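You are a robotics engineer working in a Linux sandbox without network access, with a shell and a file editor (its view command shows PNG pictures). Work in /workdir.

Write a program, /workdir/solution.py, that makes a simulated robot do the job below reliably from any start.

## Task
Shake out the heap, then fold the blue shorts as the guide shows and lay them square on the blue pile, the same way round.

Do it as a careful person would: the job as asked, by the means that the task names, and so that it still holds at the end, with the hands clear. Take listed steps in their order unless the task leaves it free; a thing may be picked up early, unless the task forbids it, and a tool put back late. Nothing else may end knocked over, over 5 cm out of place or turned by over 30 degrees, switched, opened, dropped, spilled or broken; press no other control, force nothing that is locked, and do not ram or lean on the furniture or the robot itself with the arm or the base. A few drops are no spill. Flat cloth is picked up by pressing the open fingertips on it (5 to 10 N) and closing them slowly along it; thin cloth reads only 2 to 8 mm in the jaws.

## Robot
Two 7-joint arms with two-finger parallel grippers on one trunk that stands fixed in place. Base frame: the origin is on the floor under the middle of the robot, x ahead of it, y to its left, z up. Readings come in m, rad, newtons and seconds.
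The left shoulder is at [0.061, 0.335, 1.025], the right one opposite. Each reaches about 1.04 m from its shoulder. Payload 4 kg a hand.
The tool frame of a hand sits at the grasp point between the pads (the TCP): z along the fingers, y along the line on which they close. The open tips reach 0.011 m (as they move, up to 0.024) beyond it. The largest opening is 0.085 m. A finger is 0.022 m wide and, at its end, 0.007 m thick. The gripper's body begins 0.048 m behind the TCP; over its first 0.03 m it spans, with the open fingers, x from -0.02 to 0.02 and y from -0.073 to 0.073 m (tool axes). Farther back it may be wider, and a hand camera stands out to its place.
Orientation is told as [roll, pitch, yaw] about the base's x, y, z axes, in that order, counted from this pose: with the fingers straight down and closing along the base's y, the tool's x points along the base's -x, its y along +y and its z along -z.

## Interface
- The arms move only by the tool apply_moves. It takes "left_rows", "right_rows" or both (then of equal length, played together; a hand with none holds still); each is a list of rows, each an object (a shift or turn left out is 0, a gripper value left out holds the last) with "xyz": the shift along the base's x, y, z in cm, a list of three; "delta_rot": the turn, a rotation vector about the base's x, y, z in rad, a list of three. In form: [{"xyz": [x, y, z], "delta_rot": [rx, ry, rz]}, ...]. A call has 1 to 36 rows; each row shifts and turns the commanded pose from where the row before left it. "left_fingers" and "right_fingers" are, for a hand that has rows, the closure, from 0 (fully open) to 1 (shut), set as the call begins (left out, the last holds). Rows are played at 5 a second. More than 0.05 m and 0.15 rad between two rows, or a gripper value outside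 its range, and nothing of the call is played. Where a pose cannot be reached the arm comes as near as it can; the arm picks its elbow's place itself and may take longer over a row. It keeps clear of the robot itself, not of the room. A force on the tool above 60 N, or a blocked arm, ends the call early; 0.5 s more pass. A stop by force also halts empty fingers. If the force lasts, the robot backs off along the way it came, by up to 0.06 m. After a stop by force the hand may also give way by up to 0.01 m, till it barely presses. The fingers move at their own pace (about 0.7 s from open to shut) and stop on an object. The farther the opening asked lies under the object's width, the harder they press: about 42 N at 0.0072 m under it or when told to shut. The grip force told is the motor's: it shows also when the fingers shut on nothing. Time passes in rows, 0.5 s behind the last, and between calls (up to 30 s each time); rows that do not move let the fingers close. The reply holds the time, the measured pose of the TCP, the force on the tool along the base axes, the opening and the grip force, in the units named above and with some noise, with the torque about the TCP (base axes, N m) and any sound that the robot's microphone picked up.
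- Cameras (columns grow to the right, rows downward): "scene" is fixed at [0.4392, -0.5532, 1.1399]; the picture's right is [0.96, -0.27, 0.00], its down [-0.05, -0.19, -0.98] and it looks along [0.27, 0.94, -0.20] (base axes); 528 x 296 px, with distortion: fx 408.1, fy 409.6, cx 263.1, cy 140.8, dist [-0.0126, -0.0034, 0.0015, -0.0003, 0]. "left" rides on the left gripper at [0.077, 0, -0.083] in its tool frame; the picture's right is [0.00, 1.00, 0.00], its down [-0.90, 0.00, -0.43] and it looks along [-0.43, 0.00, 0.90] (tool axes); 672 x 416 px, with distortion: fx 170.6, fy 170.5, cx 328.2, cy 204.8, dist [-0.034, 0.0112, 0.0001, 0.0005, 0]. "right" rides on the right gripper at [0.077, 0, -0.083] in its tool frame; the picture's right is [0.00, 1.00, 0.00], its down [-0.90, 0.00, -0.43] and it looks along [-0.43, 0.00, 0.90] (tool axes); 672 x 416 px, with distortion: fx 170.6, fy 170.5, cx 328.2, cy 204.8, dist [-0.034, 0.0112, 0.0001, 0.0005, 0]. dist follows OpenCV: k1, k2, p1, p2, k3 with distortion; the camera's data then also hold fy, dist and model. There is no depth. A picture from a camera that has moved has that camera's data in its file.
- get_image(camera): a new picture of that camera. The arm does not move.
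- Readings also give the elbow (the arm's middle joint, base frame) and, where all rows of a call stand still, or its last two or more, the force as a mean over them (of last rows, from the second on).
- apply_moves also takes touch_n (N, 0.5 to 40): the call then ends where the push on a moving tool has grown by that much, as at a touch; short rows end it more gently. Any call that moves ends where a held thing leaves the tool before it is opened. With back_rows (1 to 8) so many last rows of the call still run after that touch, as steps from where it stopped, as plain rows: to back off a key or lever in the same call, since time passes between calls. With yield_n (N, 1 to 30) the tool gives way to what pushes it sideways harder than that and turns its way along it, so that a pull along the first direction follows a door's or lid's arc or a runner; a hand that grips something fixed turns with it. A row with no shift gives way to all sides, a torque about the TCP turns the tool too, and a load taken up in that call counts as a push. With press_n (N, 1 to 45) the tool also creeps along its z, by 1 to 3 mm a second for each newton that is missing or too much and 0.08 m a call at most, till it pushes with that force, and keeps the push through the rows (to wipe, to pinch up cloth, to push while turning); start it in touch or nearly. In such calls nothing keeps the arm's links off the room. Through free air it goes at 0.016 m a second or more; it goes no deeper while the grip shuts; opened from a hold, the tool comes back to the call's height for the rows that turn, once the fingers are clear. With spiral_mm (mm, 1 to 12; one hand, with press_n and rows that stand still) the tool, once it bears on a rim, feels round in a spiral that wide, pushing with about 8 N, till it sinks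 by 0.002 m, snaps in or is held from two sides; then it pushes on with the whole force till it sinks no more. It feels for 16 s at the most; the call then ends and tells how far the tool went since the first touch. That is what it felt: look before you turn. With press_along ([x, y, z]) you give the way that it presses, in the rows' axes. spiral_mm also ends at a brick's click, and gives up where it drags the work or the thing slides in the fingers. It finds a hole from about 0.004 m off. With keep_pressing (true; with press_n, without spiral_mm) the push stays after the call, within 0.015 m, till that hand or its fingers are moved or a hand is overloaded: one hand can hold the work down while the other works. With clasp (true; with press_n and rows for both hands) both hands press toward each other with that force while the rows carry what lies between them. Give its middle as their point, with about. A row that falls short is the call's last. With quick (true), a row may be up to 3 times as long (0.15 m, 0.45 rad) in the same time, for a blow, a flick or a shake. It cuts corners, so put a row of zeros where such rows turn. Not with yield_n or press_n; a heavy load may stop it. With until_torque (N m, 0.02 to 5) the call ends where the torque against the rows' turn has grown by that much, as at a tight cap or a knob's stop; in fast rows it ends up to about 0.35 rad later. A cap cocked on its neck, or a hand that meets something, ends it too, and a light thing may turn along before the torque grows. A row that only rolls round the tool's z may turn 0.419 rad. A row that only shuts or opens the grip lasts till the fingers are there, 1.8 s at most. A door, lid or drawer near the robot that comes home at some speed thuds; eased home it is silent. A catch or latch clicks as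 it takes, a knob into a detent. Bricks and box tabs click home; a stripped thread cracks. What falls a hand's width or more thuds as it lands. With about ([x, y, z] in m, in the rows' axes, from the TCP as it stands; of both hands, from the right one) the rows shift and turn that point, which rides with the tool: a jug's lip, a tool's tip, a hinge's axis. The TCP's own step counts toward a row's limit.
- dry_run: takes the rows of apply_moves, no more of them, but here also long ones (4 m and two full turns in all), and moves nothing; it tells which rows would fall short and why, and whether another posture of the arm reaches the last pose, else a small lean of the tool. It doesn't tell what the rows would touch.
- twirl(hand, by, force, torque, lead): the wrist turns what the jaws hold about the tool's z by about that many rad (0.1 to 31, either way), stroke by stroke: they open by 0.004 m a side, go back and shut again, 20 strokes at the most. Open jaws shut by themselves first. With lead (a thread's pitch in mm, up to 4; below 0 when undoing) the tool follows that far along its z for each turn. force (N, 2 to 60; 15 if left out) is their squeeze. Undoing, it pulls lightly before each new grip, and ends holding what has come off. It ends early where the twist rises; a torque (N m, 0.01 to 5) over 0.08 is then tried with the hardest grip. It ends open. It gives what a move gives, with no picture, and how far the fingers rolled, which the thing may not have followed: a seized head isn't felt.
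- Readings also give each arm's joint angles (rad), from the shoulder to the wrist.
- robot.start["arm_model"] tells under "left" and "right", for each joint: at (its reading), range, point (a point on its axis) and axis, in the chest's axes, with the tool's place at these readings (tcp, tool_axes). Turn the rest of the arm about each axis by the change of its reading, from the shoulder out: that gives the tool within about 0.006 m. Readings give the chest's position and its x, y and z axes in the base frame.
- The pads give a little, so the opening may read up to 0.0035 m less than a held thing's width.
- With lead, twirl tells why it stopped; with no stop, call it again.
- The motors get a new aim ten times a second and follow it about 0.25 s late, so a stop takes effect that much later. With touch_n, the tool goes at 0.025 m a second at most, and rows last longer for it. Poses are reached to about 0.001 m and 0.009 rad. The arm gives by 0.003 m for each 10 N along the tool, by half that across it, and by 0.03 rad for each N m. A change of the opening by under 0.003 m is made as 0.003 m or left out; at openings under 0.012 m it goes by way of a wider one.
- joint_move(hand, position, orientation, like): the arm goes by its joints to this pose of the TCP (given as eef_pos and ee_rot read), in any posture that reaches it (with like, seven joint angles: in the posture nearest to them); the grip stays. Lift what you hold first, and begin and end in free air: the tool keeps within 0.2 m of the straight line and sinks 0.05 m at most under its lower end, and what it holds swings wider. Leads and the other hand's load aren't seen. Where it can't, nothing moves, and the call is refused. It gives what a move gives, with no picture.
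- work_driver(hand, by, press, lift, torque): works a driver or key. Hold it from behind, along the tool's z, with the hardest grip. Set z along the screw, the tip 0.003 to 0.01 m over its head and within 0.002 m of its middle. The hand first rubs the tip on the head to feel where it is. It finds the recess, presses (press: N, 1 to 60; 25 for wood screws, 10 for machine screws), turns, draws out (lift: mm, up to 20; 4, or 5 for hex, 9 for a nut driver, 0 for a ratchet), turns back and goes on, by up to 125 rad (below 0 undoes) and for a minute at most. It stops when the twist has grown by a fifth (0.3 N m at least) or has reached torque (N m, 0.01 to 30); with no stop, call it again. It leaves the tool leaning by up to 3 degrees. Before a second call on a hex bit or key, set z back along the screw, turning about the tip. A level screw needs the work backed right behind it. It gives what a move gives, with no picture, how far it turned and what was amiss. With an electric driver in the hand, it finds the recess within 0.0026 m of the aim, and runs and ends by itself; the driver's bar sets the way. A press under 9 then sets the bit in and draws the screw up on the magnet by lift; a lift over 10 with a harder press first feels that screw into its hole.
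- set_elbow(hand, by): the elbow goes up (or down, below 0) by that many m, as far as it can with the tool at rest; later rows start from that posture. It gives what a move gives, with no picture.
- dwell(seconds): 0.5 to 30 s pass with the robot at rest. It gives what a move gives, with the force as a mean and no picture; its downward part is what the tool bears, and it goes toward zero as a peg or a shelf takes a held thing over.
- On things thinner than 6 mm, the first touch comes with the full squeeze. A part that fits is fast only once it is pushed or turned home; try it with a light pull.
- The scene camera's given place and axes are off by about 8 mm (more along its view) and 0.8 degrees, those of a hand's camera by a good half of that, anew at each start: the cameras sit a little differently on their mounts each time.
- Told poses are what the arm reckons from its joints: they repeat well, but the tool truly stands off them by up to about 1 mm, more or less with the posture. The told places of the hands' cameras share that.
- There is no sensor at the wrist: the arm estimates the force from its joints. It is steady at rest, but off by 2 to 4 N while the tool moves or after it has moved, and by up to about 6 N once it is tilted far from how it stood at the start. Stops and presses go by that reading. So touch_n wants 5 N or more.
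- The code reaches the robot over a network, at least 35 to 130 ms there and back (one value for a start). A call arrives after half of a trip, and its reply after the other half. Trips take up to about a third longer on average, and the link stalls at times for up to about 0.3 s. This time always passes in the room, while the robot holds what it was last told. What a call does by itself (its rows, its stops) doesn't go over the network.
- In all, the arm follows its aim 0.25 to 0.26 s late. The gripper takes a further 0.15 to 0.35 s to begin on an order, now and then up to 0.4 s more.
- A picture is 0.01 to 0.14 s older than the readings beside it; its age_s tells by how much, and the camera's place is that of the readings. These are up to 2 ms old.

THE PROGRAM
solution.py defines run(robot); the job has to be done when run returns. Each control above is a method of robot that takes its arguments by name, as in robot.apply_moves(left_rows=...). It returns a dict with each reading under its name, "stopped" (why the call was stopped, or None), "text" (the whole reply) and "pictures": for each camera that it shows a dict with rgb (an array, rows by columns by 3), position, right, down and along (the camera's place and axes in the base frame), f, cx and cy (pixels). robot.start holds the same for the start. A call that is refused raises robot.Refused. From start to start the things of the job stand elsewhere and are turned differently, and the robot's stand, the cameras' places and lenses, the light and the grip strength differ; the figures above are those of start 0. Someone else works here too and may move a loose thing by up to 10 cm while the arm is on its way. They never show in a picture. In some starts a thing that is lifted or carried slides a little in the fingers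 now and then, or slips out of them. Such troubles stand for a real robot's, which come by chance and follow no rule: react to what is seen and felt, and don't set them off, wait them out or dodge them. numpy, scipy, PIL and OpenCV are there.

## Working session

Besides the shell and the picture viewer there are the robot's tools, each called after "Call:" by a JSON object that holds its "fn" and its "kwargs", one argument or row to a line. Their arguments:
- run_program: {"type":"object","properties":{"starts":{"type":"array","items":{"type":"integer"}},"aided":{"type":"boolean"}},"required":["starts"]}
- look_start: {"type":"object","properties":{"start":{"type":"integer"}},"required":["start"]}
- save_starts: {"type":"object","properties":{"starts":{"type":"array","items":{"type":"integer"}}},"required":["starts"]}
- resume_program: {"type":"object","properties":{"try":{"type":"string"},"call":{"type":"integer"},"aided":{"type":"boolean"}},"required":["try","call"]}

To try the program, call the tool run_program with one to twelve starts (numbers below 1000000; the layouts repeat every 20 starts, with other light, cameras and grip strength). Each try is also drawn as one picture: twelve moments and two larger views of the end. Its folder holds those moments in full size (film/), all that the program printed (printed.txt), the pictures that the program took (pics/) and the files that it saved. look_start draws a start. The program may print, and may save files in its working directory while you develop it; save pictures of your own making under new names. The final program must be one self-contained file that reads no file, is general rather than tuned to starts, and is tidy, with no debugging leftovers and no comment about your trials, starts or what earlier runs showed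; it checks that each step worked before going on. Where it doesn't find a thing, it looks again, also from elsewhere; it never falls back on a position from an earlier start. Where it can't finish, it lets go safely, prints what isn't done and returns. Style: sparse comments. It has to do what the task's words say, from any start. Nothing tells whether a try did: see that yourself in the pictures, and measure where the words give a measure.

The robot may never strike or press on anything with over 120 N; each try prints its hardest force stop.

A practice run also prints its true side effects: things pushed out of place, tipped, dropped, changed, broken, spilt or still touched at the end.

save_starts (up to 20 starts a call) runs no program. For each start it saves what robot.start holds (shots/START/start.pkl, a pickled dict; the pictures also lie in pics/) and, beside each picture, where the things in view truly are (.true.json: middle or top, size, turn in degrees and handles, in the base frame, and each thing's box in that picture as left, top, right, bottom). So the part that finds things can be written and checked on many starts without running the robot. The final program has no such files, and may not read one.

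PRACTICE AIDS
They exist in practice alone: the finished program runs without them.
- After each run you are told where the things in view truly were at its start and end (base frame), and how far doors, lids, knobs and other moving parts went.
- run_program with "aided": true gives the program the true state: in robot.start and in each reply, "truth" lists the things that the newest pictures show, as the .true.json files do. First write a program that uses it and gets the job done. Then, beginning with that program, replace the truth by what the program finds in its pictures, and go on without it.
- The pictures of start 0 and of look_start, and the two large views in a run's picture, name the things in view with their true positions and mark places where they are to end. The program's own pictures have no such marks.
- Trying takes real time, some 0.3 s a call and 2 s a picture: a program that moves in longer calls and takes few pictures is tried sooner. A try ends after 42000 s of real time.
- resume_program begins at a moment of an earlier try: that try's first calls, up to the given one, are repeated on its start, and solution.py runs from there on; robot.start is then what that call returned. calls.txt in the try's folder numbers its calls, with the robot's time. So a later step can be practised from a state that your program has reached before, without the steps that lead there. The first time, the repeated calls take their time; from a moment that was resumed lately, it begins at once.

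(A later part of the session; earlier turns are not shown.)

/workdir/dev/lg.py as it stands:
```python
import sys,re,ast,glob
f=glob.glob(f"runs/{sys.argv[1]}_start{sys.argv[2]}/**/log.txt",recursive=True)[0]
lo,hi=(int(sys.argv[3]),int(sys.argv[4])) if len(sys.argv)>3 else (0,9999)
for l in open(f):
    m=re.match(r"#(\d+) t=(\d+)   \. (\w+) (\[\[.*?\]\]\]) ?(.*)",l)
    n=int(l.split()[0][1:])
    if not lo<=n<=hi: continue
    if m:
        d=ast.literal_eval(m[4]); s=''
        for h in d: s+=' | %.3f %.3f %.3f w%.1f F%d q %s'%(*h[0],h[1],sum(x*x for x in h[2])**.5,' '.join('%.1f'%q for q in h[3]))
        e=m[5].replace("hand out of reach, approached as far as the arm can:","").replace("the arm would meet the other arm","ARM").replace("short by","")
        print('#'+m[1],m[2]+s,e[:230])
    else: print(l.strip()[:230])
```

```bash
cd /workdir && cat src/c_arm.py
```

```text
# ---------------------------------------------------------------- moving

DOWN = np.diag([-1.0, 1.0, -1.0])
UPPER_ARM, FOREARM, HAND, FINGERTIP = 0.421, 0.314, 0.31, 0.02
CAMERA = vec(0.077, 0, -0.083)


def shoulder(hand):
    return vec(0.06, 0.335 * SIDE[hand], 1.025)


def azimuth(hand, point):
    return heading(point[:2] - shoulder(hand)[:2])


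def tipped(lean):
    """The turn that swings hanging fingers toward lean by its length."""
    return Rotation.from_rotvec([lean[1], -lean[0], 0]).as_matrix()


def tool(yaw, lean=(0, 0)):
    """Fingers down, the camera's side toward yaw, then tipped toward lean."""
    c, s = way(yaw)
    return tipped(lean) @ np.array([[c, s, 0], [s, -c, 0], [0, 0, -1]])


def tip_pose(tip, axes):
    return tip - FINGERTIP * axes[:, 2], axes


def overreach(hand, tip, axes):
    wrist = tip - (HAND + FINGERTIP) * axes[:, 2] - shoulder(hand)
    length, flat = norm(wrist), norm(wrist[:2])
    cosine = (length ** 2 + FOREARM ** 2 - UPPER_ARM ** 2) / (2 * length * FOREARM)
    pitch = np.arctan2(wrist[2], flat) - np.arccos(np.clip(cosine, -1, 1))
    forearm = at(wrist[:2] / flat * np.cos(pitch), np.sin(pitch))
    return max(0, length - 0.705) + 0.1 * max(0, np.arccos(np.clip(forearm @ axes[:, 2], -1, 1)) - 1.8)


def carry(hand, tip, yaw=None, lean=(0, 0)):
    """The pose with the fingertips at tip, tipped outward as far as the reach needs."""
    outward = azimuth(hand, tip)
    options = [tool(outward if yaw is None else yaw, lean + extra * way(outward)) for extra in np.arange(0, 2, 0.04)]
    return tip_pose(tip, min(options, key=lambda axes: overreach(hand, tip, axes)))


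def touch(hand, spot, closing, least_tilt=0.0, strictness=1.0):
    """The pose with both fingertips level on spot, closing as nearly along closing as the reach allows.

    Returns the pose, its yaw and its cost."""
    outward, best = azimuth(hand, spot), None
    for yaw in outward + np.arange(-1.6, 1.61, 0.025):
        askew = abs(wrap(2 * (yaw + np.pi / 2 - heading(closing)))) / 2
        for tilt in np.arange(least_tilt, 1.05, 0.04):
            axes = tool(yaw, tilt * way(yaw))
            short = overreach(hand, spot, axes)
            cost = strictness * askew + tilt ** 2 + 100 * short + 0.05 * abs(yaw - outward)
            if best is None or cost < best[2]:
                best = (spot - FINGERTIP * axes[:, 2] + at(0.01 * tilt * way(yaw), 0.011 * np.sin(tilt)), axes), yaw, cost
            if not short:
                break
    return best


def station(y):
    return vec(0.54, y, 1.16), tool(0, (0.2, 0))


def raised(poses, dz, dy=0.0):
    return {hand: (p + vec(0, dy * (hand == "left"), dz), axes) for hand, (p, axes) in poses.items()}


def both(value):
    return dict.fromkeys(HANDS, value)


def shaken(poses, times, depth=0.11):
    return [dict(leg, step=0.14) for _ in range(times) for leg in (raised(poses, -depth), poses)]


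class Arms:
    def __init__(self, robot):
        self.robot, self.now = robot, robot.start
        self.holding = set()
        self.camera_error = both(np.zeros(3))

    def pose(self, hand):
        axes = Rotation.from_euler("xyz", self.now[hand + "_ee_rot"]).as_matrix() @ DOWN
        return np.array(self.now[hand + "_eef_pos"], float), axes

    def tip(self, hand):
        p, axes = self.pose(hand)
        return p + FINGERTIP * axes[:, 2]

    def width(self, hand):
        return self.now[hand + "_gripper_width"]

    def has_cloth(self, hand):
        return 0.0008 < self.width(hand) < 0.035

    def look(self, hand, z=TABLE + 0.005, shots=1):
        pics = [self.robot.get_image(camera=hand)["pictures"][hand] for _ in range(shots)]
        return View(pics, z, self.pose(hand)[1] @ self.camera_error[hand])

    def calibrate(self, hand, turn=1.1):
        """Turns the camera on the spot above the pile: what the pile seems to shift by is the camera's own error."""
        views = []
        for yaw in (turn * SIDE[hand], -turn * SIDE[hand]):
            axes = tool(yaw, 0.15 * way(yaw))
            self.follow([{hand: (vec(0.58, 0.07 * SIDE[hand], 1.18) - axes @ CAMERA, axes)}, {"rows": 3}])
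            views.append(self.look(hand, PILE_TOP))
        shift = shift_between(*views)
        if shift is None or norm(shift) > 0.035:
            return False
        error = left_of(shift) / (2 * np.sin(turn * SIDE[hand]))
        self.camera_error[hand] = self.camera_error[hand] + at(error, 0) @ tool(0, (0.15, 0))
        return True

    def send(self, **args):
        try:
            self.now = self.robot.apply_moves(**args)
        except self.robot.Refused as refusal:
            raise Trouble(str(refusal))
        lost = {hand for hand in self.holding if not self.has_cloth(hand)}
        self.holding -= lost
        if lost:
            raise Trouble("the cloth left the fingers")
        stopped = self.now["stopped"]
        if stopped and "touch_n" not in args and "left the tool" not in stopped:
            raise Trouble(stopped)
        return not stopped

    def follow(self, legs, step=0.09, gaps=None):
        """Plays legs of {hand: pose}; a leg may name its own longest step or least number of rows.

        Returns how far a hand ended from its goal."""
        legs = [leg for leg in legs if leg]
        gaps = {**dict.fromkeys(self.holding, 0.0), **(gaps or {})}
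        fingers = {hand + "_fingers": 1 - gap / OPENING for hand, gap in gaps.items()}
        goals = {hand: leg[hand] for leg in legs for hand in HANDS if hand in leg}
        while legs:
            here, rows, ends = {hand: self.pose(hand) for hand in {*goals, *gaps}}, [], []
            for leg in legs:
                moves, n = {}, leg.get("rows", 1)
                for hand, (p0, axes0) in here.items():
                    p1, axes1 = here[hand] = leg.get(hand, here[hand])
                    shift, turn = moves[hand] = p1 - p0, Rotation.from_matrix(axes1 @ axes0.T).as_rotvec()
                    n = max(n, int(np.ceil(max(norm(shift) / leg.get("step", step), norm(turn) / 0.3) - 0.02)))
                if len(rows) + n > 36:
                    break
                rows += n * [{hand: {"xyz": (100 * shift / n).tolist(), "delta_rot": (turn / n).tolist()}
                              for hand, (shift, turn) in moves.items()}]
                ends.append(len(rows))
            played = self.send(quick=True, **fingers, **{hand + "_rows": [row[hand] for row in rows] for hand in here})
            cut = re.search(r"(?:stopped in|out of reach.*?) row (\d+)", self.now["text"])
            legs = legs[played + np.searchsorted(ends, int(cut[1]) if cut else len(rows)):]
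        return max((norm(self.pose(hand)[0] - p) for hand, (p, _) in goals.items()), default=0.0)

    def grip(self, gaps, rows=1, **args):
        for hand, gap in gaps.items():
            args.update({hand + "_rows": [{}] * rows, hand + "_fingers": 1 - gap / OPENING})
        self.send(**args) or self.send(**args)

    def press(self, gaps, force, rows=1):
        self.grip(gaps, rows, press_n=force, press_along=[0, 0, -1])

    def bear_on(self, poses, gaps, force, duck=False):
        """Sets the open fingertips down and presses till they sink no more; the left hand may duck under the right arm."""
        legs = [raised(poses, 0.065, 0.15), dict(raised(poses, 0.028, 0.07), step=0.05)] if duck else [raised(poses, 0.055)]
        last = [dict(raised(poses, 0.018), step=0.04), dict(poses, step=0.018)]
        if self.follow(legs + last, gaps=gaps) > 0.012 and self.follow(last) > 0.02:
            raise Trouble("a hand did not get to the cloth")
        for _ in range(4):
            before = vec(*(self.tip(hand)[2] for hand in poses))
            self.press(gaps, force, rows=3)
            if max(before - [self.tip(hand)[2] for hand in poses]) < 0.004:
                break

    def pinch(self, poses, gaps, force=8, duck=False):
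        """Presses the open fingertips on the cloth and closes them along it."""
        self.bear_on(poses, gaps, force, duck)
        self.press(dict.fromkeys(poses, 0.0), force)
        self.holding |= {hand for hand in poses if self.has_cloth(hand)}
        if not self.holding >= set(poses):
            raise Trouble("a pinch caught no cloth")

    def tauten(self, span):
        """Draws the hands apart to span, or till the cloth pulls; returns the span that leaves it just slack."""
        apart = self.tip("left") - self.tip("right")
        n = int(min(span - norm(apart), 0.14) / 0.01)
        if n > 0:
            self.send(touch_n=5, **{h + "_rows": [{"xyz": (0.5 * SIDE[h] * unit(apart)).tolist()}] * n for h in HANDS})
        return norm(self.tip("left") - self.tip("right")) - 0.008

    def let_go(self, gaps, force=0):
        """Opens the fingers, with a force so as to spread the pinch out again; returns the legs that draw them clear."""
        self.holding -= set(gaps)
        self.press(gaps, force) if force else self.grip(gaps)
        back = {hand: (p - 0.025 * axes[:, 2], axes) for hand in gaps for p, axes in [self.pose(hand)]}
        return [dict(raised(back, 0.005), step=0.02), raised(back, 0.09)]

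    def is_tangled(self, hand):
        q = self.now[hand + "_joint angles"]
        return abs(q[2]) > 1.45 or abs(q[4]) > 1.5 or abs(q[6]) > 2.0

    def untangle(self, hand, pose, elbow_out=0.0):
        """Brings an empty hand to pose in the arm's plain posture."""
        swing, out = SIDE[hand] * azimuth(hand, pose[0]), elbow_out
        try:
            self.now = self.robot.joint_move(
                hand=hand, position=pose[0].tolist(), like=[-swing - 0.7 * out, 0.35 + 0.1 * out, -out, 1.2, 0.35 * out, 1.4, swing - 0.2 * out],
                orientation=Rotation.from_matrix(pose[1] @ DOWN).as_euler("xyz").tolist())
        except self.robot.Refused:
            twist = SIDE[hand] * self.now[hand + "_joint angles"][6]
            self.follow([{hand: (pose[0], tool(-twist / 2))}, {hand: pose}])

    def make_room(self):
        """Swings the right elbow outward, so that the left hand can work under that arm."""
        if self.now["right_joint angles"][2] > -0.9:
            self.untangle("right", self.pose("right"), 1.25)
```

```bash
cd /workdir && cat src/d_job.py
```

```text
# ---------------------------------------------------------------- the job

V = {}


class Job:
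    """Each step acts, looks at what came of it and returns the step that is due next."""

    def __init__(self, robot):
        self.arms = Arms(robot)
        self.pile = self.view = self.mask = None
        self.hangs = self.spreads = 0
        self.laid = 0
        self.lack = "the shorts are not on the pile"

    def note(self, *a):
        pass

    def find_pile(self, hand):
        for near in (self.pile, None):
            pose, fit = fit_pile(self.arms.look(hand, PILE_TOP - 0.007), near)
            self.note("pile", pose, fit)
            if fit > 0.6:
                self.pile = pose
                return True
        return False

    def look(self, hand, shots=1):
        self.view = self.arms.look(hand, shots=shots)
        self.mask = largest(self.view.blue & ~self.view.behind(self.pile) & (GRID[..., 0] < 1.0))
        return area(self.mask) > 0.012

    def stand_back(self, legs=()):
        self.arms.follow(legs)
        stations = {"left": station(self.pile[1] + 0.03), "right": station(-0.42)}
        self.arms.follow([stations, {"rows": 2}], gaps=both(OPENING))
        for hand in filter(self.arms.is_tangled, HANDS):
            self.arms.untangle(hand, stations[hand])

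    def survey(self, legs=()):
        """Takes both hands up, and looks at the pile and at the table to the right of it."""
        self.stand_back(legs)
        self.find_pile("left")
        found = self.look("right", shots=2)
        self.note("survey", area(self.mask))
        return found

    def spot(self, xy):
        on_pile = sample(fill(place(FOLDED, self.pile), 0.03), [xy])[0] > 0.5
        return at(xy, (PILE_TOP if on_pile else TABLE) + 0.004)

    def lane(self):
        """The middle of the free table to the right of the pile."""
        return np.clip(place(FOLDED, self.pile)[:, 1].min() - 0.28, -0.44, -0.36)

    def lifted(self):
        return {h: carry(h, self.arms.tip(h) + vec(0, 0, 0.12)) for h in HANDS if self.arms.tip(h)[2] < 0.88}

    def at_tip(self, hand, tip, inset, rise=0.0):
        direction = inward(self.mask, tip)
        return touch(hand, self.spot(tip + inset * direction) + vec(0, 0, rise), left_of(direction))[0]

    def begin(self):
        arms = self.arms
        arms.untangle("left", station(0.45))
        arms.untangle("right", station(0.0))
        for y in (0.0, -0.25, 0.12):
            arms.follow([{"right": station(y)}])
            if self.find_pile("right"):
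                break
        else:
            raise Trouble("the pile is not to be seen")
        for hand in HANDS[::-1]:
            arms.calibrate(hand) or arms.calibrate(hand, 0.9)
            arms.follow([{hand: station(0.42 * SIDE[hand])}])
        self.note("calib", arms.camera_error)
        return self.pick_up

    def recover(self):
        if self.pile is None:
            return self.begin
        if self.arms.holding:
            return self.shake_out
        return self.decide() if self.survey([self.lifted()]) else self.pick_up

    def pick_up(self):
        """Finds the shorts wherever they lie and takes them by an outer tip."""
        self.arms.follow([self.lifted(), {h: station(0.42 * SIDE[h]) for h in HANDS}], gaps=both(OPENING))
        for hand in HANDS:
            if self.look(hand) and SIDE[hand] * (GRID[self.mask].mean(0)[1] - self.pile[1]) > 0:
                points = GRID[self.mask]
                spokes = points - points.mean(0)
                far = norm(points - shoulder(hand)[:2]) > 0.95
                off_table = (points[:, 0] < NEAR_EDGE + 0.02) | (points[:, 1] < RIGHT_EDGE + 0.01)
                toward = unit(shoulder(OTHER[hand])[:2] - points.mean(0))
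                return partial(self.take, hand, points[np.argmax(norm(spokes) + 0.5 * spokes @ toward - far - off_table)])
        return self.take_off_pile

    def take(self, hand, tip):
        self.note("heap", hand, tip)
        self.arms.pinch({hand: self.at_tip(hand, tip, 0.028, rise=0.008)}, {hand: 0.05})
        return self.shake_out

    def take_off_pile(self):
        spot = at(place([0.1, 0.02], self.pile), PILE_TOP + 0.014)
        self.stand_back([self.lifted()])
        self.arms.follow([{"left": station(0.45)}])
        self.arms.pinch({"right": touch("right", spot, left_of(way(self.pile[2])))[0]}, {"right": 0.05})
        self.lack = "the shorts are not on the pile"
        return self.shake_out

    def trail(self, hand, length=1.0):
        """Shakes the shorts from one hand, draws them along the table and takes their far end in the other."""
        arms, free, side = self.arms, OTHER[hand], SIDE[hand]
        if free in arms.holding:
            arms.let_go({free: 0.06})
        here, y = arms.tip(hand)[:2], self.pile[1]
        over, start = vec(0.58, y + 0.33 * side), vec(0.52, y + 0.11 * side, 1.42)
        end = at(start + length * ((vec(0.72, 0.71, 0) if side > 0 else vec(0.88, -0.68, 0)) - start), 0.93 - 0.15 * (1 - length))
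        hang = {hand: carry(hand, at(over, 1.5))}
        rising = [{hand: carry(hand, at(here + k * (over - here), z))} for k, z in ((0.1, 1.25), (0.5, 1.47))]
        rising[0][free] = carry(free, vec(0.62, -0.62 * side, 1.12))
        arms.follow([self.lifted(), *rising, hang, *shaken(hang, 3), {hand: carry(hand, start)}, {"rows": 2},
                     *({hand: carry(hand, start + k * (end - start)), "step": 0.07} for k in (0.5, 1))], gaps={free: OPENING})
        eye = vec(0.46, y + 0.2 * side * length, 1.04), tool(0.6 * side, 0.5 * way(0.6 * side))
        for rise in (0.0, 0.08, 0.16):
            arms.follow([{hand: carry(hand, end + vec(0, 0, rise)), free: eye}])
            if self.look(free):
                tip = farthest(GRID[self.mask], unit(start - end)[:2])
                if not sample(self.view.behind(self.pile, 0.03), [tip])[0]:
                    break
        else:
            raise Trouble("the trailing end is not to be seen")
        self.note("trailed", tip, rise, length)
        if norm(tip - shoulder(free)[:2]) > 0.97 and length == 1.0:
            return self.trail(hand, 0.7)
        arms.pinch({free: self.at_tip(free, tip, 0.018)}, {free: 0.045})

    def shake_out(self):
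        """Passes the shorts from hand to hand, each time by their lowest tip, and hangs them between the last two."""
        arms = self.arms
        for hand in HANDS if "right" not in arms.holding else ["right"]:
            self.trail(hand)
        self.hangs = 0
        held = arms.tip("right")
        span = norm(held - arms.tip("left")) + 0.25 * (held[2] - TABLE) - 0.01
        return self.hang(span, {**self.lifted(), "right": carry("right", held + vec(-0.14, 0.06, 0.12))})

    def hang_by(self, tips):
        tips = dict(zip(HANDS, sorted(tips, key=lambda p: -p[1])))
        self.note("tips", tips)
        self.arms.pinch({h: self.at_tip(h, tips[h], 0.028) for h in HANDS}, both(0.05))
        return self.hang(norm(self.arms.tip("left") - self.arms.tip("right")), self.lifted())

    def hang(self, span, first):
        """Shakes the shorts between both hands and draws them up over the table's edge."""
        span, middle = np.clip(span, 0.35, 0.52), self.lane()
        self.hangs, self.spreads = self.hangs + 1, 0

        def pair(x, z, lean=0.4):
            return {h: carry(h, vec(x, middle + SIDE[h] * span / 2, z), lean=(lean, 0)) for h in HANDS}

        self.arms.follow([first, pair(0.56, 1.32), {"rows": 1}])
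        span = self.arms.tauten(0.585)
        self.note("span", span)
        hang = pair(0.56, 1.32)
        self.arms.follow([*shaken(hang, 3), pair(0.35, 1.25, 0.1), {"rows": 2}, pair(0.35, 0.99, 0.1)])
        self.arms.follow([pair(0.64, 0.96), pair(0.86, 0.775)], step=0.06)
        return self.decide() if self.survey(self.arms.let_go(both(0.04))) else self.pick_up

    def decide(self):
        """Tells from the look of the shorts what they need next."""
        points = GRID[self.mask]
        waist, corners, clear = find_waist(self.view, self.mask)
        ends = local(corners, waist)
        if clear > 0.6 and np.ptp(ends[:, 1]) > 0.335 and np.ptp([0, *ends[:, 0]]) < 0.04:
            inner, outer = find_hems(self.mask, waist)
            self.note("waist", waist, clear, ends, True, None if inner is None else local(inner, waist), local(outer, waist))
            if self.spreads and self.lies_flat(waist, inner, outer):
                return partial(self.fold_legs, waist, inner)
        else:
            corners = find_band(self.view, self.mask)
            self.note("band", corners, clear)
        if corners is not None and self.spreads < 3:
            return partial(self.spread, corners)
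        if self.spreads or np.mean(points[:, 0] < NEAR_EDGE + 0.012) > 0.012:
            tips = [farthest(points, way(0.8 * side)) for side in (1, -1)]
        else:
            nearest = points[points[:, 0] < points[:, 0].min() + 0.06, 1].mean()
            side = 1 if 2 * nearest > points[:, 1].min() + points[:, 1].max() else -1
            tips = [farthest(points[points[:, 0] > NEAR_EDGE], vec(-1, 0.5 * side)), farthest(points, way(-1.0 * side))]
        self.note("nowaist", clear)
        if self.hangs >= 3 or area(self.mask) < 0.11 or norm(tips[0] - tips[1]) < 0.4:
            return self.pick_up
        return partial(self.hang_by, tips)

    def lies_flat(self, waist, inner, outer):
        if inner is None or norm(inner[0] - inner[1]) > 0.115:
            return False
        along, aside = local([*inner, *outer], waist).T
        return along[:2].min() > 0.405 and along[2:].min() > 0.415 and np.abs(aside[2:] - aside[:2]).min() > 0.21

    def spread(self, corners):
        """Takes the waistband by its ends, shakes the shorts and lays them out with the legs pointing away."""
        arms = self.arms
        self.spreads += 1
        across = unit(corners[0] - corners[1])
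        along = -left_of(across)
        spots = {h: corner + 0.022 * along - SIDE[h] * 0.018 * across for h, corner in zip(HANDS, corners)}
        arms.pinch({h: touch(h, self.spot(spots[h]), along)[0] for h in HANDS}, both(0.045), force=9)
        span = min(norm(spots["left"] - spots["right"]) + 0.003, 0.335)
        # As far to the left as the pile leaves room for the left hand, whose arm has to reach across.
        foot = outline(fill(place(FOLDED, self.pile)))
        middle = min([-0.335, *foot[foot[:, 0] < 0.535, 1] - 0.2])

        def pair(x, z, lean=0.5, **leg):
            return {**{h: carry(h, vec(x, middle + SIDE[h] * span / 2, z), -np.pi / 2, (lean, 0)) for h in HANDS}, **leg}

        hang = pair(0.6, 1.36)
        arms.follow([raised({h: arms.pose(h) for h in HANDS}, 0.06), pair(0.6, 1.1), hang, *shaken(hang, 2), pair(0.6, 1.3, rows=3),
                     pair(0.875, 1.25, rows=3), pair(0.875, 1.14, step=0.14), pair(0.68, 0.94, step=0.05),
                     pair(0.49, TABLE + 0.012, lean=0.0, step=0.04)])
        return self.decide() if self.survey(arms.let_go(both(0.045), force=4)) else self.pick_up

    def close_legs(self, hems, axis):
        """Draws the legs together with the open fingers, from where these span the gap; returns the gap left at the hems."""
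        arms, view, across = self.arms, self.view, left_of(axis)

        def over(spot):
            return {"right": touch("right", self.spot(spot), across, 0.4, 3)[0]}

        for tries_left in range(3, -1, -1):
            gaps = [gap_at(view, hems - back * axis, across) for back in np.arange(0.026, 0.13, 0.01)]
            self.note("gap", gaps[0], [g[1] for g in gaps])
            if gaps[0][1] < 0.016 or not tries_left:
                return gaps[0]
            spot, width = min(gaps, key=lambda gap: max(gap[1], 0.047))
            arms.bear_on(over(spot), {"right": OPENING}, 9)
            arms.press({"right": OPENING - min(width, 0.05)}, 9)
            arms.follow([dict(raised(over(spot), 0.03), step=0.03), raised(over(hems - 0.13 * axis), 0.05), {"rows": 2}])
            view = arms.look("right")
            self.note("closed")

    def fold_legs(self, waist, inner):
        """Lifts the shorts by their centre line, so that leg hangs on leg, and lays them down beside the pile."""
        arms = self.arms
        axis = unit(inner.mean(0) - waist[:2])
        arms.make_room()
        hems, apart = self.close_legs(inner.mean(0), axis)
        spots = {"left": waist[:2] + 0.024 * axis, "right": hems}
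        gaps = {"left": 0.04, "right": min(apart + V["bite"], OPENING)}
        grips = {h: touch(h, self.spot(spots[h]), left_of(axis), tilt, 3) for h, tilt in zip(HANDS, (0.8, 0.55))}
        self.note("fold1", spots, gaps, heading(axis), [g[1:] for g in grips.values()])
        arms.pinch({h: g[0] for h, g in grips.items()}, gaps, force=9, duck=True)
        if min(map(arms.width, HANDS)) < 0.003:
            return self.decide() if self.survey(arms.let_go(gaps, force=4)) else self.pick_up
        span = norm(spots["left"] - spots["right"]) + 0.004
        begin, finish = heading(-axis) % (2 * np.pi), 1.0

        def line(tip, angle, hem_z, leans=(0.7, 0.55), **leg):
            hem = at(tip[:2] - np.sqrt(span ** 2 - (hem_z - tip[2]) ** 2) * way(angle), hem_z)
            done = np.clip((begin - angle) / (begin - finish), 0, 1)
            for h, p, lean in zip(HANDS, (tip, hem), leans):
                yaw = grips[h][1]
                leg[h] = carry(h, p, yaw + done * (finish - np.pi - yaw), lean * way(yaw + done * (finish - np.pi / 2 - yaw)))
            return leg

        end = vec(0.595, min(place(FOLDED, self.pile)[:, 1].min() - 0.055, -0.15))
        travel = min(1.02 - norm(end - shoulder("left")[:2]), 0.3)

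        def landing(k, step=0.045, rise=0.0):
            tip = at(end + k * travel * way(finish - np.pi / 2), TABLE + 0.02 + 0.165 * k + 1.5 * rise)
            return line(tip, finish + 0.24 * k, TABLE + 0.018 + 0.262 * k + rise, (0.6, 0.3), step=step)

        hang = line(vec(0.64, -0.16, 1.12), 1.95, 1.12)
        arms.follow([line(at(spots["left"] + vec(0, 0.06), 0.80), begin - 0.14, 0.87, step=0.05),
                     line(vec(0.52, -0.21, 0.99), 2.7, 1.08), hang, *shaken(hang, 2, 0.06)])
        self.note("hang1")
        if arms.width("right") < 0.0027:
            raise Trouble("a leg dropped out of the fingers")
        arms.follow([landing(0.93, 0.07, 0.07), landing(1, 0.04), {"rows": 1}, *map(landing, (0.5, 0))])
        held = vec(*place([0.024, gaps["left"] / 2 - 0.005], vec(*arms.tip("left")[:2], finish)), finish + np.pi)
        return partial(self.fold_onto_pile, held) if self.survey(arms.let_go(both(0.03))) else self.pick_up

    def fold_onto_pile(self, held, gap=0.075):
        """Lifts the halved shorts by the line of the second fold and lays them on the pile, waistband on top."""
        arms = self.arms
        off_table = (GRID[..., 0] < NEAR_EDGE - 0.02) | (GRID[..., 1] < RIGHT_EDGE - 0.03)
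        found = find_fold(self.view, held, self.view.behind(self.pile, 0.005) | off_table)
        self.note("fold2", held, found, SIZES)
        if found is None:
            return self.pick_up
        held, ends = found
        across = unit(ends[0] - ends[1])
        spots = {"left": ends[0] - 0.03 * across, "right": ends[1] + 0.034 * across}
        left = norm(ends[0] - ends[1]) / 2 - 0.017
        lying = vec(*(spots["left"] - left * across), heading(-left_of(across)))
        arms.make_room()
        arms.pinch({h: touch(h, self.spot(spots[h]), way(lying[2]), 0.0, 3)[0] for h in HANDS}, both(gap), force=10)
        if min(map(arms.width, HANDS)) < 0.0055:
            found = self.survey(arms.let_go(both(gap), force=4))
            return partial(self.fold_onto_pile, held, OPENING) if found and gap < OPENING else self.pick_up
        span = norm(spots["left"] - spots["right"]) + 0.008

        def pair(pose, x, z, roll, **leg):
            yaw = pose[2] - np.pi / 2
            # The wrists stay before the middle of the trunk, where the elbows need to bend least.
            aslant = roll * np.clip(-3 * place([-0.4, 0], pose)[1], -0.2, 0.2)
            axes = tipped(roll * way(pose[2])) @ tool(yaw, aslant * way(yaw))
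            for h, y in zip(HANDS, (left, left - span)):
                tip = at(place([x, y], pose), z)
                leg[h] = carry(h, tip, yaw, roll * way(pose[2])) if overreach(h, tip, axes) else tip_pose(tip, axes)
            return leg

        hang = pair(vec(0.66, -0.22, min(lying[2], 0.8)), 0.0, 1.08, 0.0)
        arms.follow([pair(lying, 0.02, 0.82, 0.0, step=0.04), pair(lying, 0.08, 0.97, 0.0), hang, *shaken(hang, 1, 0.05),
                     pair(self.pile, 0.1, 1.08, 0.3)], step=0.07)
        self.note("hang2", span, [arms.width(h) * 1000 for h in HANDS])
        if min(map(arms.width, HANDS)) < 0.0048:
            raise Trouble("a leg dropped out of the fingers")
        x0, x1, z0, z1 = BAND_X + 0.04, FOLD_X + gap / 2 - 0.012, PILE_TOP + 0.235, PILE_TOP + 0.018
        miss = arms.follow([pair(self.pile, x0, z0 + 0.03, 0.3), {"rows": 2},
                            *(pair(self.pile, x0 + k * (x1 - x0), z0 + k * (z1 - z0), 0.3 + 0.72 * k) for k in (0, 0.5, 1))], step=0.035)
        self.note("laid2", miss)
        arms.let_go(both(0.028))
        self.laid += 1
        self.lack = "the shorts lie on the pile, but not neatly"
        arms.follow([pair(self.pile, x1 - 0.042, z1 + 0.006, 0.94, step=0.02), pair(self.pile, x1 - 0.03, z1 + 0.1, 0.6),
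                     pair(self.pile, x1 + 0.05, z1 + 0.16, 0.1)])
        return self.smooth

    def inspect(self):
        self.stand_back([self.lifted()])
        out, band = judge(self.arms.look("left", PILE_TOP + 0.006, shots=2), self.pile)
        self.note("placed", out, band)
        return out[::2].max(), band

    def smooth(self):
        """Pats down what the pinches left standing, and checks the result."""
        arms = self.arms
        pats = (([0.122, 0.146], [0.035, -0.135]), ([-0.122, 0.13], [0.124, -0.022]), ([-0.04, 0.135], [0.124, 0.002]),
                ([0.035, 0.14], [-0.122, -0.115]), ([-0.122, 0.05], [-0.04, -0.12]))
        arms.follow([{h: carry(h, at(place([-0.05, 0.15 * SIDE[h]], self.pile), 0.93)) for h in HANDS}], gaps=both(0.0))
        for spots in pats:
            poses = {h: carry(h, at(place(p, self.pile), PILE_TOP + 0.012), None, 0.35 * way(-1.2 * SIDE[h])) for h, p in zip(HANDS, spots)}
            arms.follow([raised(poses, 0.06), dict(poses, step=0.025), {"rows": 2}, dict(raised(poses, 0.06), step=0.04)])
        out, band = self.inspect()
        if out < 0.02 and band > 0.5:
            self.lack = None
        return self.take_off_pile if self.lack and self.laid < 3 else None
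```

```bash
cd /workdir && cat src/e_run.py src/y_dbg.py src/z_exp.py src/z_dry.py; ls dev; cat dev/mock.py
```

```text
def run(robot):
    job = Job(robot)
    step = job.begin
    for _ in range(MOST_STEPS):
        try:
            step = step()
        except Trouble as trouble:
            print("Trying again:", trouble)
            step = job.recover
        if step is None:
            break
    else:
        job.give_up()
    print("Not done: " + job.lack if job.lack else "The shorts lie folded on their pile.")


# ================================================================ practice wrapper
import time, traceback
STARTS = {0: [0.4039, 0.48, 1.1049], 1: [0.3021, 0.4518, 1.0529], 2: [0.4949, 0.5665, 1.0173], 3: [0.2954, 0.4555, 1.093], 4: [0.3646, 0.5072, 1.0298], 5: [0.4253, 0.5455, 1.1055], 6: [0.4376, 0.58, 1.1059], 7: [0.4379, 0.6115, 1.0493], 8: [0.415, 0.6058, 1.061], 9: [0.4703, 0.5301, 1.0746], 10: [0.5094, 0.5539, 1.0109], 11: [0.4511, 0.5976, 0.9967], 12: [0.4482, 0.489, 1.0461], 13: [0.4095, 0.5127, 1.1056], 14: [0.4457, 0.5342, 1.0975], 15: [0.4187, 0.6063, 1.0518], 16: [0.4122, 0.4725, 1.0924], 17: [0.33, 0.4812, 1.0245], 18: [0.4308, 0.5578, 1.0819], 19: [0.4559, 0.5987, 1.059]}
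T0 = time.time()


class Stop(Exception):
    pass


def short(a):
    if isinstance(a, dict):
        return {k: short(v) for k, v in a.items()}
    if isinstance(a, np.ndarray):
        return np.round(a, 3).tolist()
    if isinstance(a, (list, tuple)):
        return [short(x) for x in a]
    return round(float(a), 3) if isinstance(a, (float, np.floating)) else a


class Spy:
    def __init__(s, robot, cap):
        s.robot, s.start, s.Refused, s.n, s.cap, s.r, s.truth = robot, robot.start, robot.Refused, 0, cap, robot.start, None
        s.lines, s.brief, s.pics = [], [], 0

    def say(s, *a, brief=False):
        line = "#%d t=%.0f " % (s.n, s.r["clock"]) + " ".join(str(short(x)) for x in a)
        s.lines.append(line)
        if brief:
            s.brief.append(line[:150])
        open("log.txt", "w").write("\n".join(s.lines) + "\n")

    def __getattr__(s, name):
        def call(**kw):
            if s.r["clock"] > s.cap and name != "get_image":
                raise Stop()
            s.n += 1
            r = getattr(s.robot, name)(**kw)
            s.truth = r.get("truth") or s.truth
            if name == "get_image":
                s.pics += 1
            else:
                s.r = r
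                extra = [l[:260] for l in r["text"].split("\n") if not l.startswith(("left_", "right_", "chest", "clock", "left joints", "right joints", "stops so far"))]
                s.say("  .", name[:5], [(r[h + "_eef_pos"], round(r[h + "_gripper_width"] * 1e3, 1), np.array(r[h + "_force"]).round(), np.array(r[h + "_joint angles"]).round(1)) for h in HANDS], extra or "")
            return r
        return call


def note(self, tag, *a):
    spy = self.arms.robot
    if tag in ("hang1", "hang2", "laid2", "placed", "pat"):
        spy.get_image(camera="scene")
    t = [t for t in spy.truth or [] if t["name"] == "blue shorts"]
    spy.say(tag, 'p%d' % (spy.pics - 1), *a)
    if tag == "pile":
        spy.say("    true", [(t["centre"], t["yaw"]) for t in spy.truth or [] if t["name"].startswith("folded")])
    elif t:
        spy.say("    true", t[0]["own_corners"], t[0]["neck"], t[0]["lies_open"], t[0]["top_z"])
    if tag in ("survey", "placed"):
        spy.brief.append("@%.0f" % spy.r["clock"] + ("(%.2f)" % t[0]["lies_open"] if t and tag == "survey" else ""))


Job.note = note


CAP = 350


def variant(k):
    return {"finish": (1.0, 1.45)[k % 2], "gap1": (0.05, 0.05, 0.038, 0.038)[k % 4], "left": (0.025, 0.015, 0.032)[k % 3]}


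def run(robot):
    k = min(STARTS, key=lambda i: norm(vec(*STARTS[i]) - robot.start["left_eef_pos"]))
    V.update(variant(k))
    spy = Spy(robot, CAP)
    spy.say(k, V, brief=True)
    job = Job(spy)
    step = job.begin
    try:
        for _ in range(60):
            name = getattr(step, "func", step).__name__
            spy.say("STEP", name)
            spy.brief.append(name)
            try:
                step = step()
            except Trouble as trouble:
                spy.say("TROUBLE", str(trouble)[:70], brief=True)
                step = job.recover
            if step is None:
                break
    except Stop:
        pass
    except Exception:
        spy.brief.append(traceback.format_exc()[-700:])
    print(" ".join(spy.brief), "| LACK" if job.lack else "| OK", "real", int(time.time() - T0))


def run(robot):
    spy = Spy(robot, 400)
    job = Job(spy)
    arms = job.arms
    real_grip, real_bear = Arms.grip, Arms.bear_on
    Arms.has_cloth = lambda self, hand: True
    Arms.width = lambda self, hand: 0.008
    def grip(self, gaps, rows=1, **args):
        args.pop("press_n", None); args.pop("press_along", None)
        real_grip(self, gaps, rows, **args)
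    def bear_on(self, poses, gaps, force=7, duck=False):
        real_bear(self, raised(poses, 0.005), gaps, force, duck)
    Arms.grip, Arms.bear_on = grip, bear_on
    real_look = Job.look
    def look(self, hand, shots=1):
        real_look(self, hand)
        self.mask = fill(place(FOLDED, vec(0.6, -0.4, 0)))
        return True
    Job.look = look
    Job.decide = lambda self: None
    def step(name, f, *a):
        spy.say("=====", name)
        try:
            return f(*a)
        except Trouble as e:
            spy.say("TROUBLE", name, e, brief=True)
            arms.holding = set()
    k = min(STARTS, key=lambda i: norm(vec(*STARTS[i]) - robot.start["left_eef_pos"]))
    V.update({"finish": (1.0, 1.45)[k % 2], "gap1": 0.05, "left": 0.025})
    spy.say(k, V, brief=True)
    try:
        Arms.calibrate = lambda *a: True
        job.begin()
        job.survey()
        step("spread", job.spread, vec(0.52, -0.42, 0.1), place([[0, .18], [0, -.18]], vec(0.52, -0.42, 0.1)))
        pose = vec(0.455, arms.lane_y if hasattr(arms, "lane_y") else (-0.375 if job.pile[1] < -0.02 else -0.34), (0.04, 0.0, -0.03)[k % 3])
        nxt = step("fold1", job.fold_legs, pose, place([[.45, .04], [.45, -.04]], pose))
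        held = nxt.args[0]
        job.view.blue = fill(place(HALVED, held + vec(0.01, -0.01, 0.05))) | fill(place(FOLDED, job.pile))
        step("fold2", job.fold_onto_pile, held)
    except Stop:
        pass
    except Exception:
        spy.brief.append(traceback.format_exc())
    print("\n".join(spy.brief))
band.py
base.py
e1.py
e2.py
e3.py
e4.py
e5.py
e6.py
env.py
f1.py
ff.py
fin.py
half.py
kin.py
lg.py
lib.py
mk.sh
mkx.sh
mock.py
multi.py
orth.py
sheet.py
t_band.py
t_el.py
t_ik.py
t_pile.py
t_see.py
t_w.py
tv.py
viz.py
import sys,pickle,numpy as np,os
from scipy.spatial.transform import Rotation as Rot
sys.path.insert(0,'dev'); import viz
ns={}; exec(compile(open('solution.py').read(),'solution.py','exec'),ns)
def L(run,nm):
    p=viz.load(run,nm)
    for k in ("position","right","down","along"): p[k]=np.array(p[k])
    return p
class R:
    class Refused(Exception): pass
    def __init__(s,i):
        s.start=pickle.load(open(f'shots/{i}/start.pkl','rb')); s.r=dict(s.start); s.r['text']='clock'; s.r['stopped']=None; s.i=i; s.k=0
        s.pics={'right':L(f'runs/008_start{i}','002_right'),'left':L(f'runs/008_start{i}','003_left')}
        s.pics['scene']=None
    def apply_moves(s,**k):
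        r=dict(s.r); n=0
        for h in ('left','right'):
            rows=k.get(h+'_rows')
            if not rows: continue
            assert len(rows)<=36 and n in (0,len(rows)); n=len(rows)
            p=np.array(r[h+'_eef_pos']); A=Rot.from_euler('xyz',r[h+'_ee_rot'])
            for w in rows:
                d=np.array(w.get('xyz',[0,0,0]))/100; e=np.array(w.get('delta_rot',[0,0,0]))
                assert np.linalg.norm(d)<=0.15 and np.linalg.norm(e)<=0.45
                p=p+d; A=Rot.from_rotvec(e)*A
            r[h+'_eef_pos']=p.round(4).tolist(); r[h+'_ee_rot']=A.as_euler('xyz').tolist()
            if h+'_fingers' in k:
                assert 0<=k[h+'_fingers']<=1
                r[h+'_gripper_width']=max(0.004,0.085*(1-k[h+'_fingers']))
        r['clock']+=n*0.2+0.6; s.r=r; return r
    def joint_move(s,hand,position,orientation,like):
        s.r=dict(s.r); s.r[hand+'_eef_pos']=position; s.r[hand+'_ee_rot']=orientation; return s.r
    def get_image(s,camera):
        if len(sys.argv)>2 and s.r['clock']>1.5:
            seq=[(0,'left','003_left'),(8,'right','012_right'),(22,'left','025_left'),(40,'right','037_right')]
            for t,c,n in seq:
                if s.r['clock']>t: s.pics[c]=L('/workdir/runs/008_start5',n if n!='012_right' else '015_right')
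            if s.r['clock']>40: s.pics['left']=L('/workdir/runs/008_start5','003_left')
            if s.r['clock']>55: s.pics['right']=L('/workdir/runs/007_start2','055_right')
        return {'pictures':s.pics}
r=R(int(sys.argv[1])); os.chdir('v'); ns['run'](r); print(r.r['clock'])
```

```bash
cd /workdir && ls runs/027_start0 runs/027_start0/pics | head -80; tail -20 runs/027_start0/calls.txt; python3 dev/lg.py 027 0 70 120 | cut -c1-260
```

```text
runs/027_start0:
calls.txt
film
film.png
log.txt
pics
printed.txt
solution.py

runs/027_start0/pics:
000_left.json
000_left.png
000_right.json
000_right.png
000_scene.json
000_scene.png
006_right.json
006_right.png
008_right.json
008_right.png
011_right.json
011_right.png
015_left.json
015_left.png
017_left.json
017_left.png
021_left.json
021_left.png
033_right.json
033_right.png
044_left.json
044_left.png
058_left.json
058_left.png
059_right.json
059_right.png
060_right.json
060_right.png
070_left.json
070_left.png
071_right.json
071_right.png
072_right.json
072_right.png
082_right.json
082_right.png
089_scene.json
089_scene.png
095_left.json
095_left.png
096_right.json
096_right.png
097_right.json
097_right.png
104_scene.json
104_scene.png
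106_scene.json
106_scene.png
121_left.json
121_left.png
122_left.json
122_left.png
123_scene.json
123_scene.png
80 187.4 s apply_moves
81 191.3 s apply_moves
82 191.3 s get_image
83 196.8 s apply_moves
84 196.9 s get_image
85 198.1 s apply_moves
86 199.3 s apply_moves
87 200.6 s apply_moves
88 204.7 s apply_moves
89 206.9 s apply_moves
90 209.5 s apply_moves
91 212.4 s apply_moves
92 214.6 s apply_moves
93 217.7 s apply_moves
94 220.0 s apply_moves
95 222.2 s apply_moves
96 225.0 s apply_moves
97 225.1 s get_image
98 225.2 s get_image
99 225.4 s get_image
#70 172 | 0.586 -0.236 0.773 w4.6 F2 q 0.8 1.1 -0.3 1.2 1.1 0.5 0.4 | 0.373 -0.578 0.774 w4.2 F2 q -0.7 0.6 0.1 2.3 0.7 -0.1 -2.2 
#71 173 | 0.586 -0.235 0.772 w29.6 F1 q 0.8 1.1 -0.3 1.2 1.1 0.4 0.4 | 0.372 -0.579 0.773 w30.4 F1 q -0.7 0.6 0.0 2.3 0.7 -0.1 -2.2 
#72 174 | 0.573 -0.227 0.883 w29.6 F3 q 0.7 0.9 -0.4 1.2 0.9 0.6 0.6 | 0.366 -0.574 0.888 w30.0 F1 q -1.2 0.3 -0.6 2.2 0.4 0.4 -1.9 
#73 177 | 0.540 0.016 1.160 w85.1 F1 q 0.6 0.5 -0.1 0.8 0.2 1.7 -0.7 | 0.539 -0.420 1.159 w85.1 F1 q -0.9 0.5 -1.3 1.2 0.6 1.6 -0.2 
#74 t=177 pile p16 [0.691, -0.011, 0.408] 0.978
#74 t=177     true [[[0.688, -0.013, 0.759], -66.0], [[0.669, -0.005, 0.743], -67.0]]
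#76 t=177 survey p18 0.116
#76 t=177     true [[0.545, -0.74, 0.737], [0.579, -0.74, 0.748], [0.757, -0.298, 0.759], [0.734, -0.312, 0.748]] [0.6, -0.195, 0.746] 0.48 0.767
#76 t=177 STEP fold_onto_pile
#76 t=177 fold2 p18 [0.591, -0.212, 4.142] [[0.594, -0.216, 4.109], [[0.448, -0.424], [0.671, -0.577]]] [[0.002, 0.005], -0.033, 0.828, [-0.002, 0.268], [27, 0, -1, 1, 0, 7], 0.03]
#76 t=177     true [[0.545, -0.74, 0.737], [0.579, -0.74, 0.748], [0.757, -0.298, 0.759], [0.734, -0.312, 0.748]] [0.6, -0.195, 0.746] 0.48 0.767
#77 180 | 0.468 -0.437 0.761 w75.2 F2 q 1.2 1.3 0.0 0.6 0.6 0.7 -1.0 | 0.643 -0.557 0.759 w75.2 F2 q -0.7 1.2 -0.8 1.1 0.8 1.2 -0.7 
#78 182 | 0.469 -0.438 0.756 w75.6 F6 q 1.2 1.4 0.0 0.6 0.6 0.7 -1.0 | 0.643 -0.557 0.754 w76.0 F6 q -0.7 1.2 -0.8 1.1 0.8 1.1 -0.7 
#79 183 | 0.469 -0.439 0.756 w76.0 F10 q 1.2 1.4 0.0 0.6 0.6 0.7 -1.0 | 0.644 -0.557 0.753 w76.4 F10 q -0.7 1.2 -0.8 1.1 0.8 1.1 -0.7 
#80 187 | 0.472 -0.439 0.764 w9.9 F10 q 1.2 1.4 0.0 0.6 0.6 0.7 -1.0 | 0.645 -0.557 0.763 w9.1 F10 q -0.7 1.2 -0.8 1.1 0.8 1.2 -0.7 
#81 191 | 0.725 0.138 1.084 w6.5 F2 q 0.3 0.8 -0.4 0.7 0.5 1.4 0.7 | 0.807 -0.059 1.089 w8.4 F4 q 0.1 0.9 -0.7 0.7 0.7 1.1 -1.7 
#82 t=191 hang2 p19 0.214 [6.5, 8.4]
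#82 t=191     true [[0.846, -0.059, 0.883], [0.826, -0.104, 0.906], [0.901, 0.04, 0.851], [0.855, 0.027, 0.846]] [0.814, 0.199, 0.834] 0.14 1.097
#83 197 | 0.524 0.048 0.796 w6.1 F2 q 1.8 1.4 1.2 2.1 0.9 -0.2 -1.0 | 0.610 -0.150 0.798 w8.0 F4 q 1.1 1.2 0.9 2.3 0.1 -1.1 -2.5 
#84 t=197 laid2 p20 0.005
#84 t=197     true [[0.807, -0.089, 0.781], [0.794, -0.131, 0.779], [0.829, 0.001, 0.8], [0.821, 0.006, 0.778]] [0.765, 0.174, 0.776] 0.3 0.813
#85 198 | 0.523 0.051 0.796 w28.1 F3 q 1.8 1.4 1.2 2.1 0.9 -0.2 -1.0 | 0.610 -0.152 0.797 w28.1 F2 q 1.1 1.2 0.9 2.3 0.1 -1.0 -2.5 
#86 199 | 0.494 0.035 0.800 w28.1 F2 q 1.8 1.3 1.1 2.1 1.0 -0.1 -1.0 | 0.569 -0.164 0.802 w28.1 F2 q 1.1 1.1 0.9 2.4 0.2 -1.1 -2.4 ["left  row 3 (row 3: the arm would meet the robot's body;  0.01 m and 0.017 rad)"]
#87 201 | 0.494 0.035 0.802 w28.1 F2 q 1.8 1.2 1.1 2.1 1.0 -0.0 -1.0 | 0.578 -0.161 0.852 w28.1 F1 q 1.1 0.8 0.9 2.3 0.6 -0.6 -2.5 ["left  row 1 (row 1: the arm would meet the robot's body;  0.048 m and 0.175 rad)"]
#88 205 | 0.584 0.072 0.967 w28.1 F3 q 0.3 0.7 -0.3 1.2 0.3 1.2 0.5 | 0.669 -0.125 0.965 w28.1 F2 q 0.1 0.9 -0.7 0.9 0.5 1.4 -1.7 
#88 t=205 STEP smooth
#89 207 | 0.586 0.107 0.949 w0.0 F2 q 0.3 0.7 -0.1 1.2 0.1 1.3 -0.0 | 0.704 -0.169 0.950 w0.0 F2 q 0.0 1.0 -0.9 0.7 0.7 1.6 -0.3 
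#90 210 | 0.743 0.178 0.858 w0.0 F3 q -0.0 1.0 -0.2 0.9 -0.1 1.1 0.2 | 0.774 -0.128 0.857 w0.0 F1 q -0.1 1.3 -1.0 0.7 0.7 1.3 -0.1 
#91 212 | 0.525 0.066 0.858 w0.0 F3 q 0.2 0.6 -0.3 1.8 -0.1 0.5 0.2 | 0.808 0.010 0.856 w0.0 F2 q 0.1 1.3 -1.0 0.6 0.7 1.0 -0.1 
#92 215 | 0.598 0.104 0.858 w0.0 F2 q 0.1 0.7 -0.3 1.5 -0.1 0.7 0.2 | 0.798 0.032 0.857 w0.0 F3 q 0.1 1.3 -1.0 0.6 0.8 1.0 -0.1 
#93 218 | 0.665 0.138 0.857 w0.0 F2 q 0.0 0.8 -0.3 1.3 -0.1 0.8 0.2 | 0.622 -0.172 0.858 w0.0 F2 q -0.4 1.0 -1.0 1.5 0.7 0.9 -0.4 
#94 220 | 0.557 -0.008 0.858 w0.0 F1 q 0.3 0.7 -0.3 1.5 -0.1 0.6 0.2 | 0.698 -0.144 0.858 w0.0 F1 q -0.3 1.1 -1.0 1.1 0.7 1.0 -0.3 
#95 222 | 0.560 -0.015 0.980 w0.0 F2 q 0.6 0.8 -0.1 0.9 0.1 1.5 -0.0 | 0.700 -0.138 0.979 w0.0 F0 q 0.1 1.0 -0.6 0.7 0.5 1.5 -0.2 
#96 225 | 0.540 0.020 1.159 w85.1 F3 q 0.7 0.5 0.0 0.8 0.1 1.6 -0.6 | 0.540 -0.420 1.160 w85.1 F1 q -0.6 0.3 -0.6 1.2 0.2 1.5 0.0 
#99 t=225 placed p23 [0.008, -0.013, -0.008, -0.015, -0.006, -0.005, -0.002, 0.002] 0.975
#99 t=225     true [[0.807, -0.091, 0.779], [0.796, -0.133, 0.776], [0.833, 0.0, 0.79], [0.823, 0.005, 0.77]] [0.765, 0.174, 0.773] 0.31 0.799
```

```bash
cd /workdir && cat dev/tv.py; python3 - <<'E'
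import cv2, numpy as np, glob
ims=[]
for s in (0,2,6,9):
    f=sorted(glob.glob(f'runs/027_start{s}/pics/*_scene.png'))[-1]
    im=cv2.imread(f); ims.append(cv2.resize(im,None,fx=1.6,fy=1.6,interpolation=cv2.INTER_CUBIC))
cv2.imwrite('v/a.png',np.vstack([np.hstack(ims[:2]),np.hstack(ims[2:])]))
E
ls runs/027_start0/film; cat runs/027_start0/printed.txt | head -40
```

```text
"""tv.py RUN spec [box] [res] [cols] ; spec = start:tag[:k],... (start * = all; tag may be pN; k index or *), top views -> v/b.png"""
import sys,glob,os,re; sys.path.insert(0,'dev')
from viz import *
def pics(r): return [os.path.basename(f)[:-4] for f in sorted(glob.glob(r+'/pics/*.png')) if not os.path.basename(f).startswith('000')]
def tags(r):
    out=[]
    for l in open(r+'/log.txt'):
        m=re.match(r"#(\d+) t=(\d+) (\w+) p(\d+) ?(.*)",l)
        if m: out.append((m[3],int(m[4]),int(m[2]),m[5]))
    return out
def runs(R,st='*'): return sorted(glob.glob(f"runs/{R}_start{st}"),key=lambda r:int(r.split('start')[1]))
if __name__=="__main__":
    R=sys.argv[1]
    box=[float(a) for a in sys.argv[3].split(',')] if len(sys.argv)>3 and sys.argv[3]!='-' else [0.38,1.0,-0.80,-0.04]
    res=float(sys.argv[4]) if len(sys.argv)>4 else 0.0017
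    cols=int(sys.argv[5]) if len(sys.argv)>5 else 4
    z=float(sys.argv[6]) if len(sys.argv)>6 else 0.74
    a=[]
    for sp in sys.argv[2].split(','):
        st,tag,*k=sp.split(':')
        for r in runs(R,st):
            ps=pics(r)
            if re.fullmatch(r'p-?\d+',tag): T=[(tag,int(tag[1:]),0,'')]
            else:
                T=[t for t in tags(r) if t[0]==tag]
                if k and k[0]!='*': T=T[int(k[0]):][:1]
            for t in T:
                p=load(r,ps[t[1]])
                if 'scene' in ps[t[1]] or (len(k)>1 and k[1]=='raw'):
                    H,W=len(np.arange(box[1],box[0],-res)),len(np.arange(box[3],box[2],-res))
                    im=np.zeros((H,W,3),np.uint8); s=cv2.resize(p['rgb'][:,:,::-1],(W,int(W*p['rgb'].shape[0]/p['rgb'].shape[1]))); im[:len(s)]=s[:H]
                else: im=ortho(p,z=z,x=box[:2],y=box[2:],res=res)
                im=cv2.convertScaleAbs(im,alpha=170/max(60,np.percentile(im.mean(2),75)))
                cv2.putText(im,f"s{r.split('start')[1]} {t[0]} p{t[1]} t{t[2]}",(40,30),0,0.55,(0,0,255),2); a.append(im)
    cols=min(cols,len(a))
    while len(a)%cols: a.append(a[0]*0)
    cv2.imwrite('v/b.png',np.vstack([np.hstack(a[i:i+cols]) for i in range(0,len(a),cols)]))
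00_0s.png
01_24s.png
02_36s.png
03_58s.png
04_85s.png
05_97s.png
06_122s.png
07_141s.png
08_166s.png
09_191s.png
10_209s.png
11_225s.png
#0 t=0 0 {'finish': 1.0, 'gap1': 0.05, 'left': 0.025} begin pick_up take shake_out @116(0.57) spread @138(0.91) fold_legs @177(0.48) fold_onto_pile smooth @225 | OK real 2960
```

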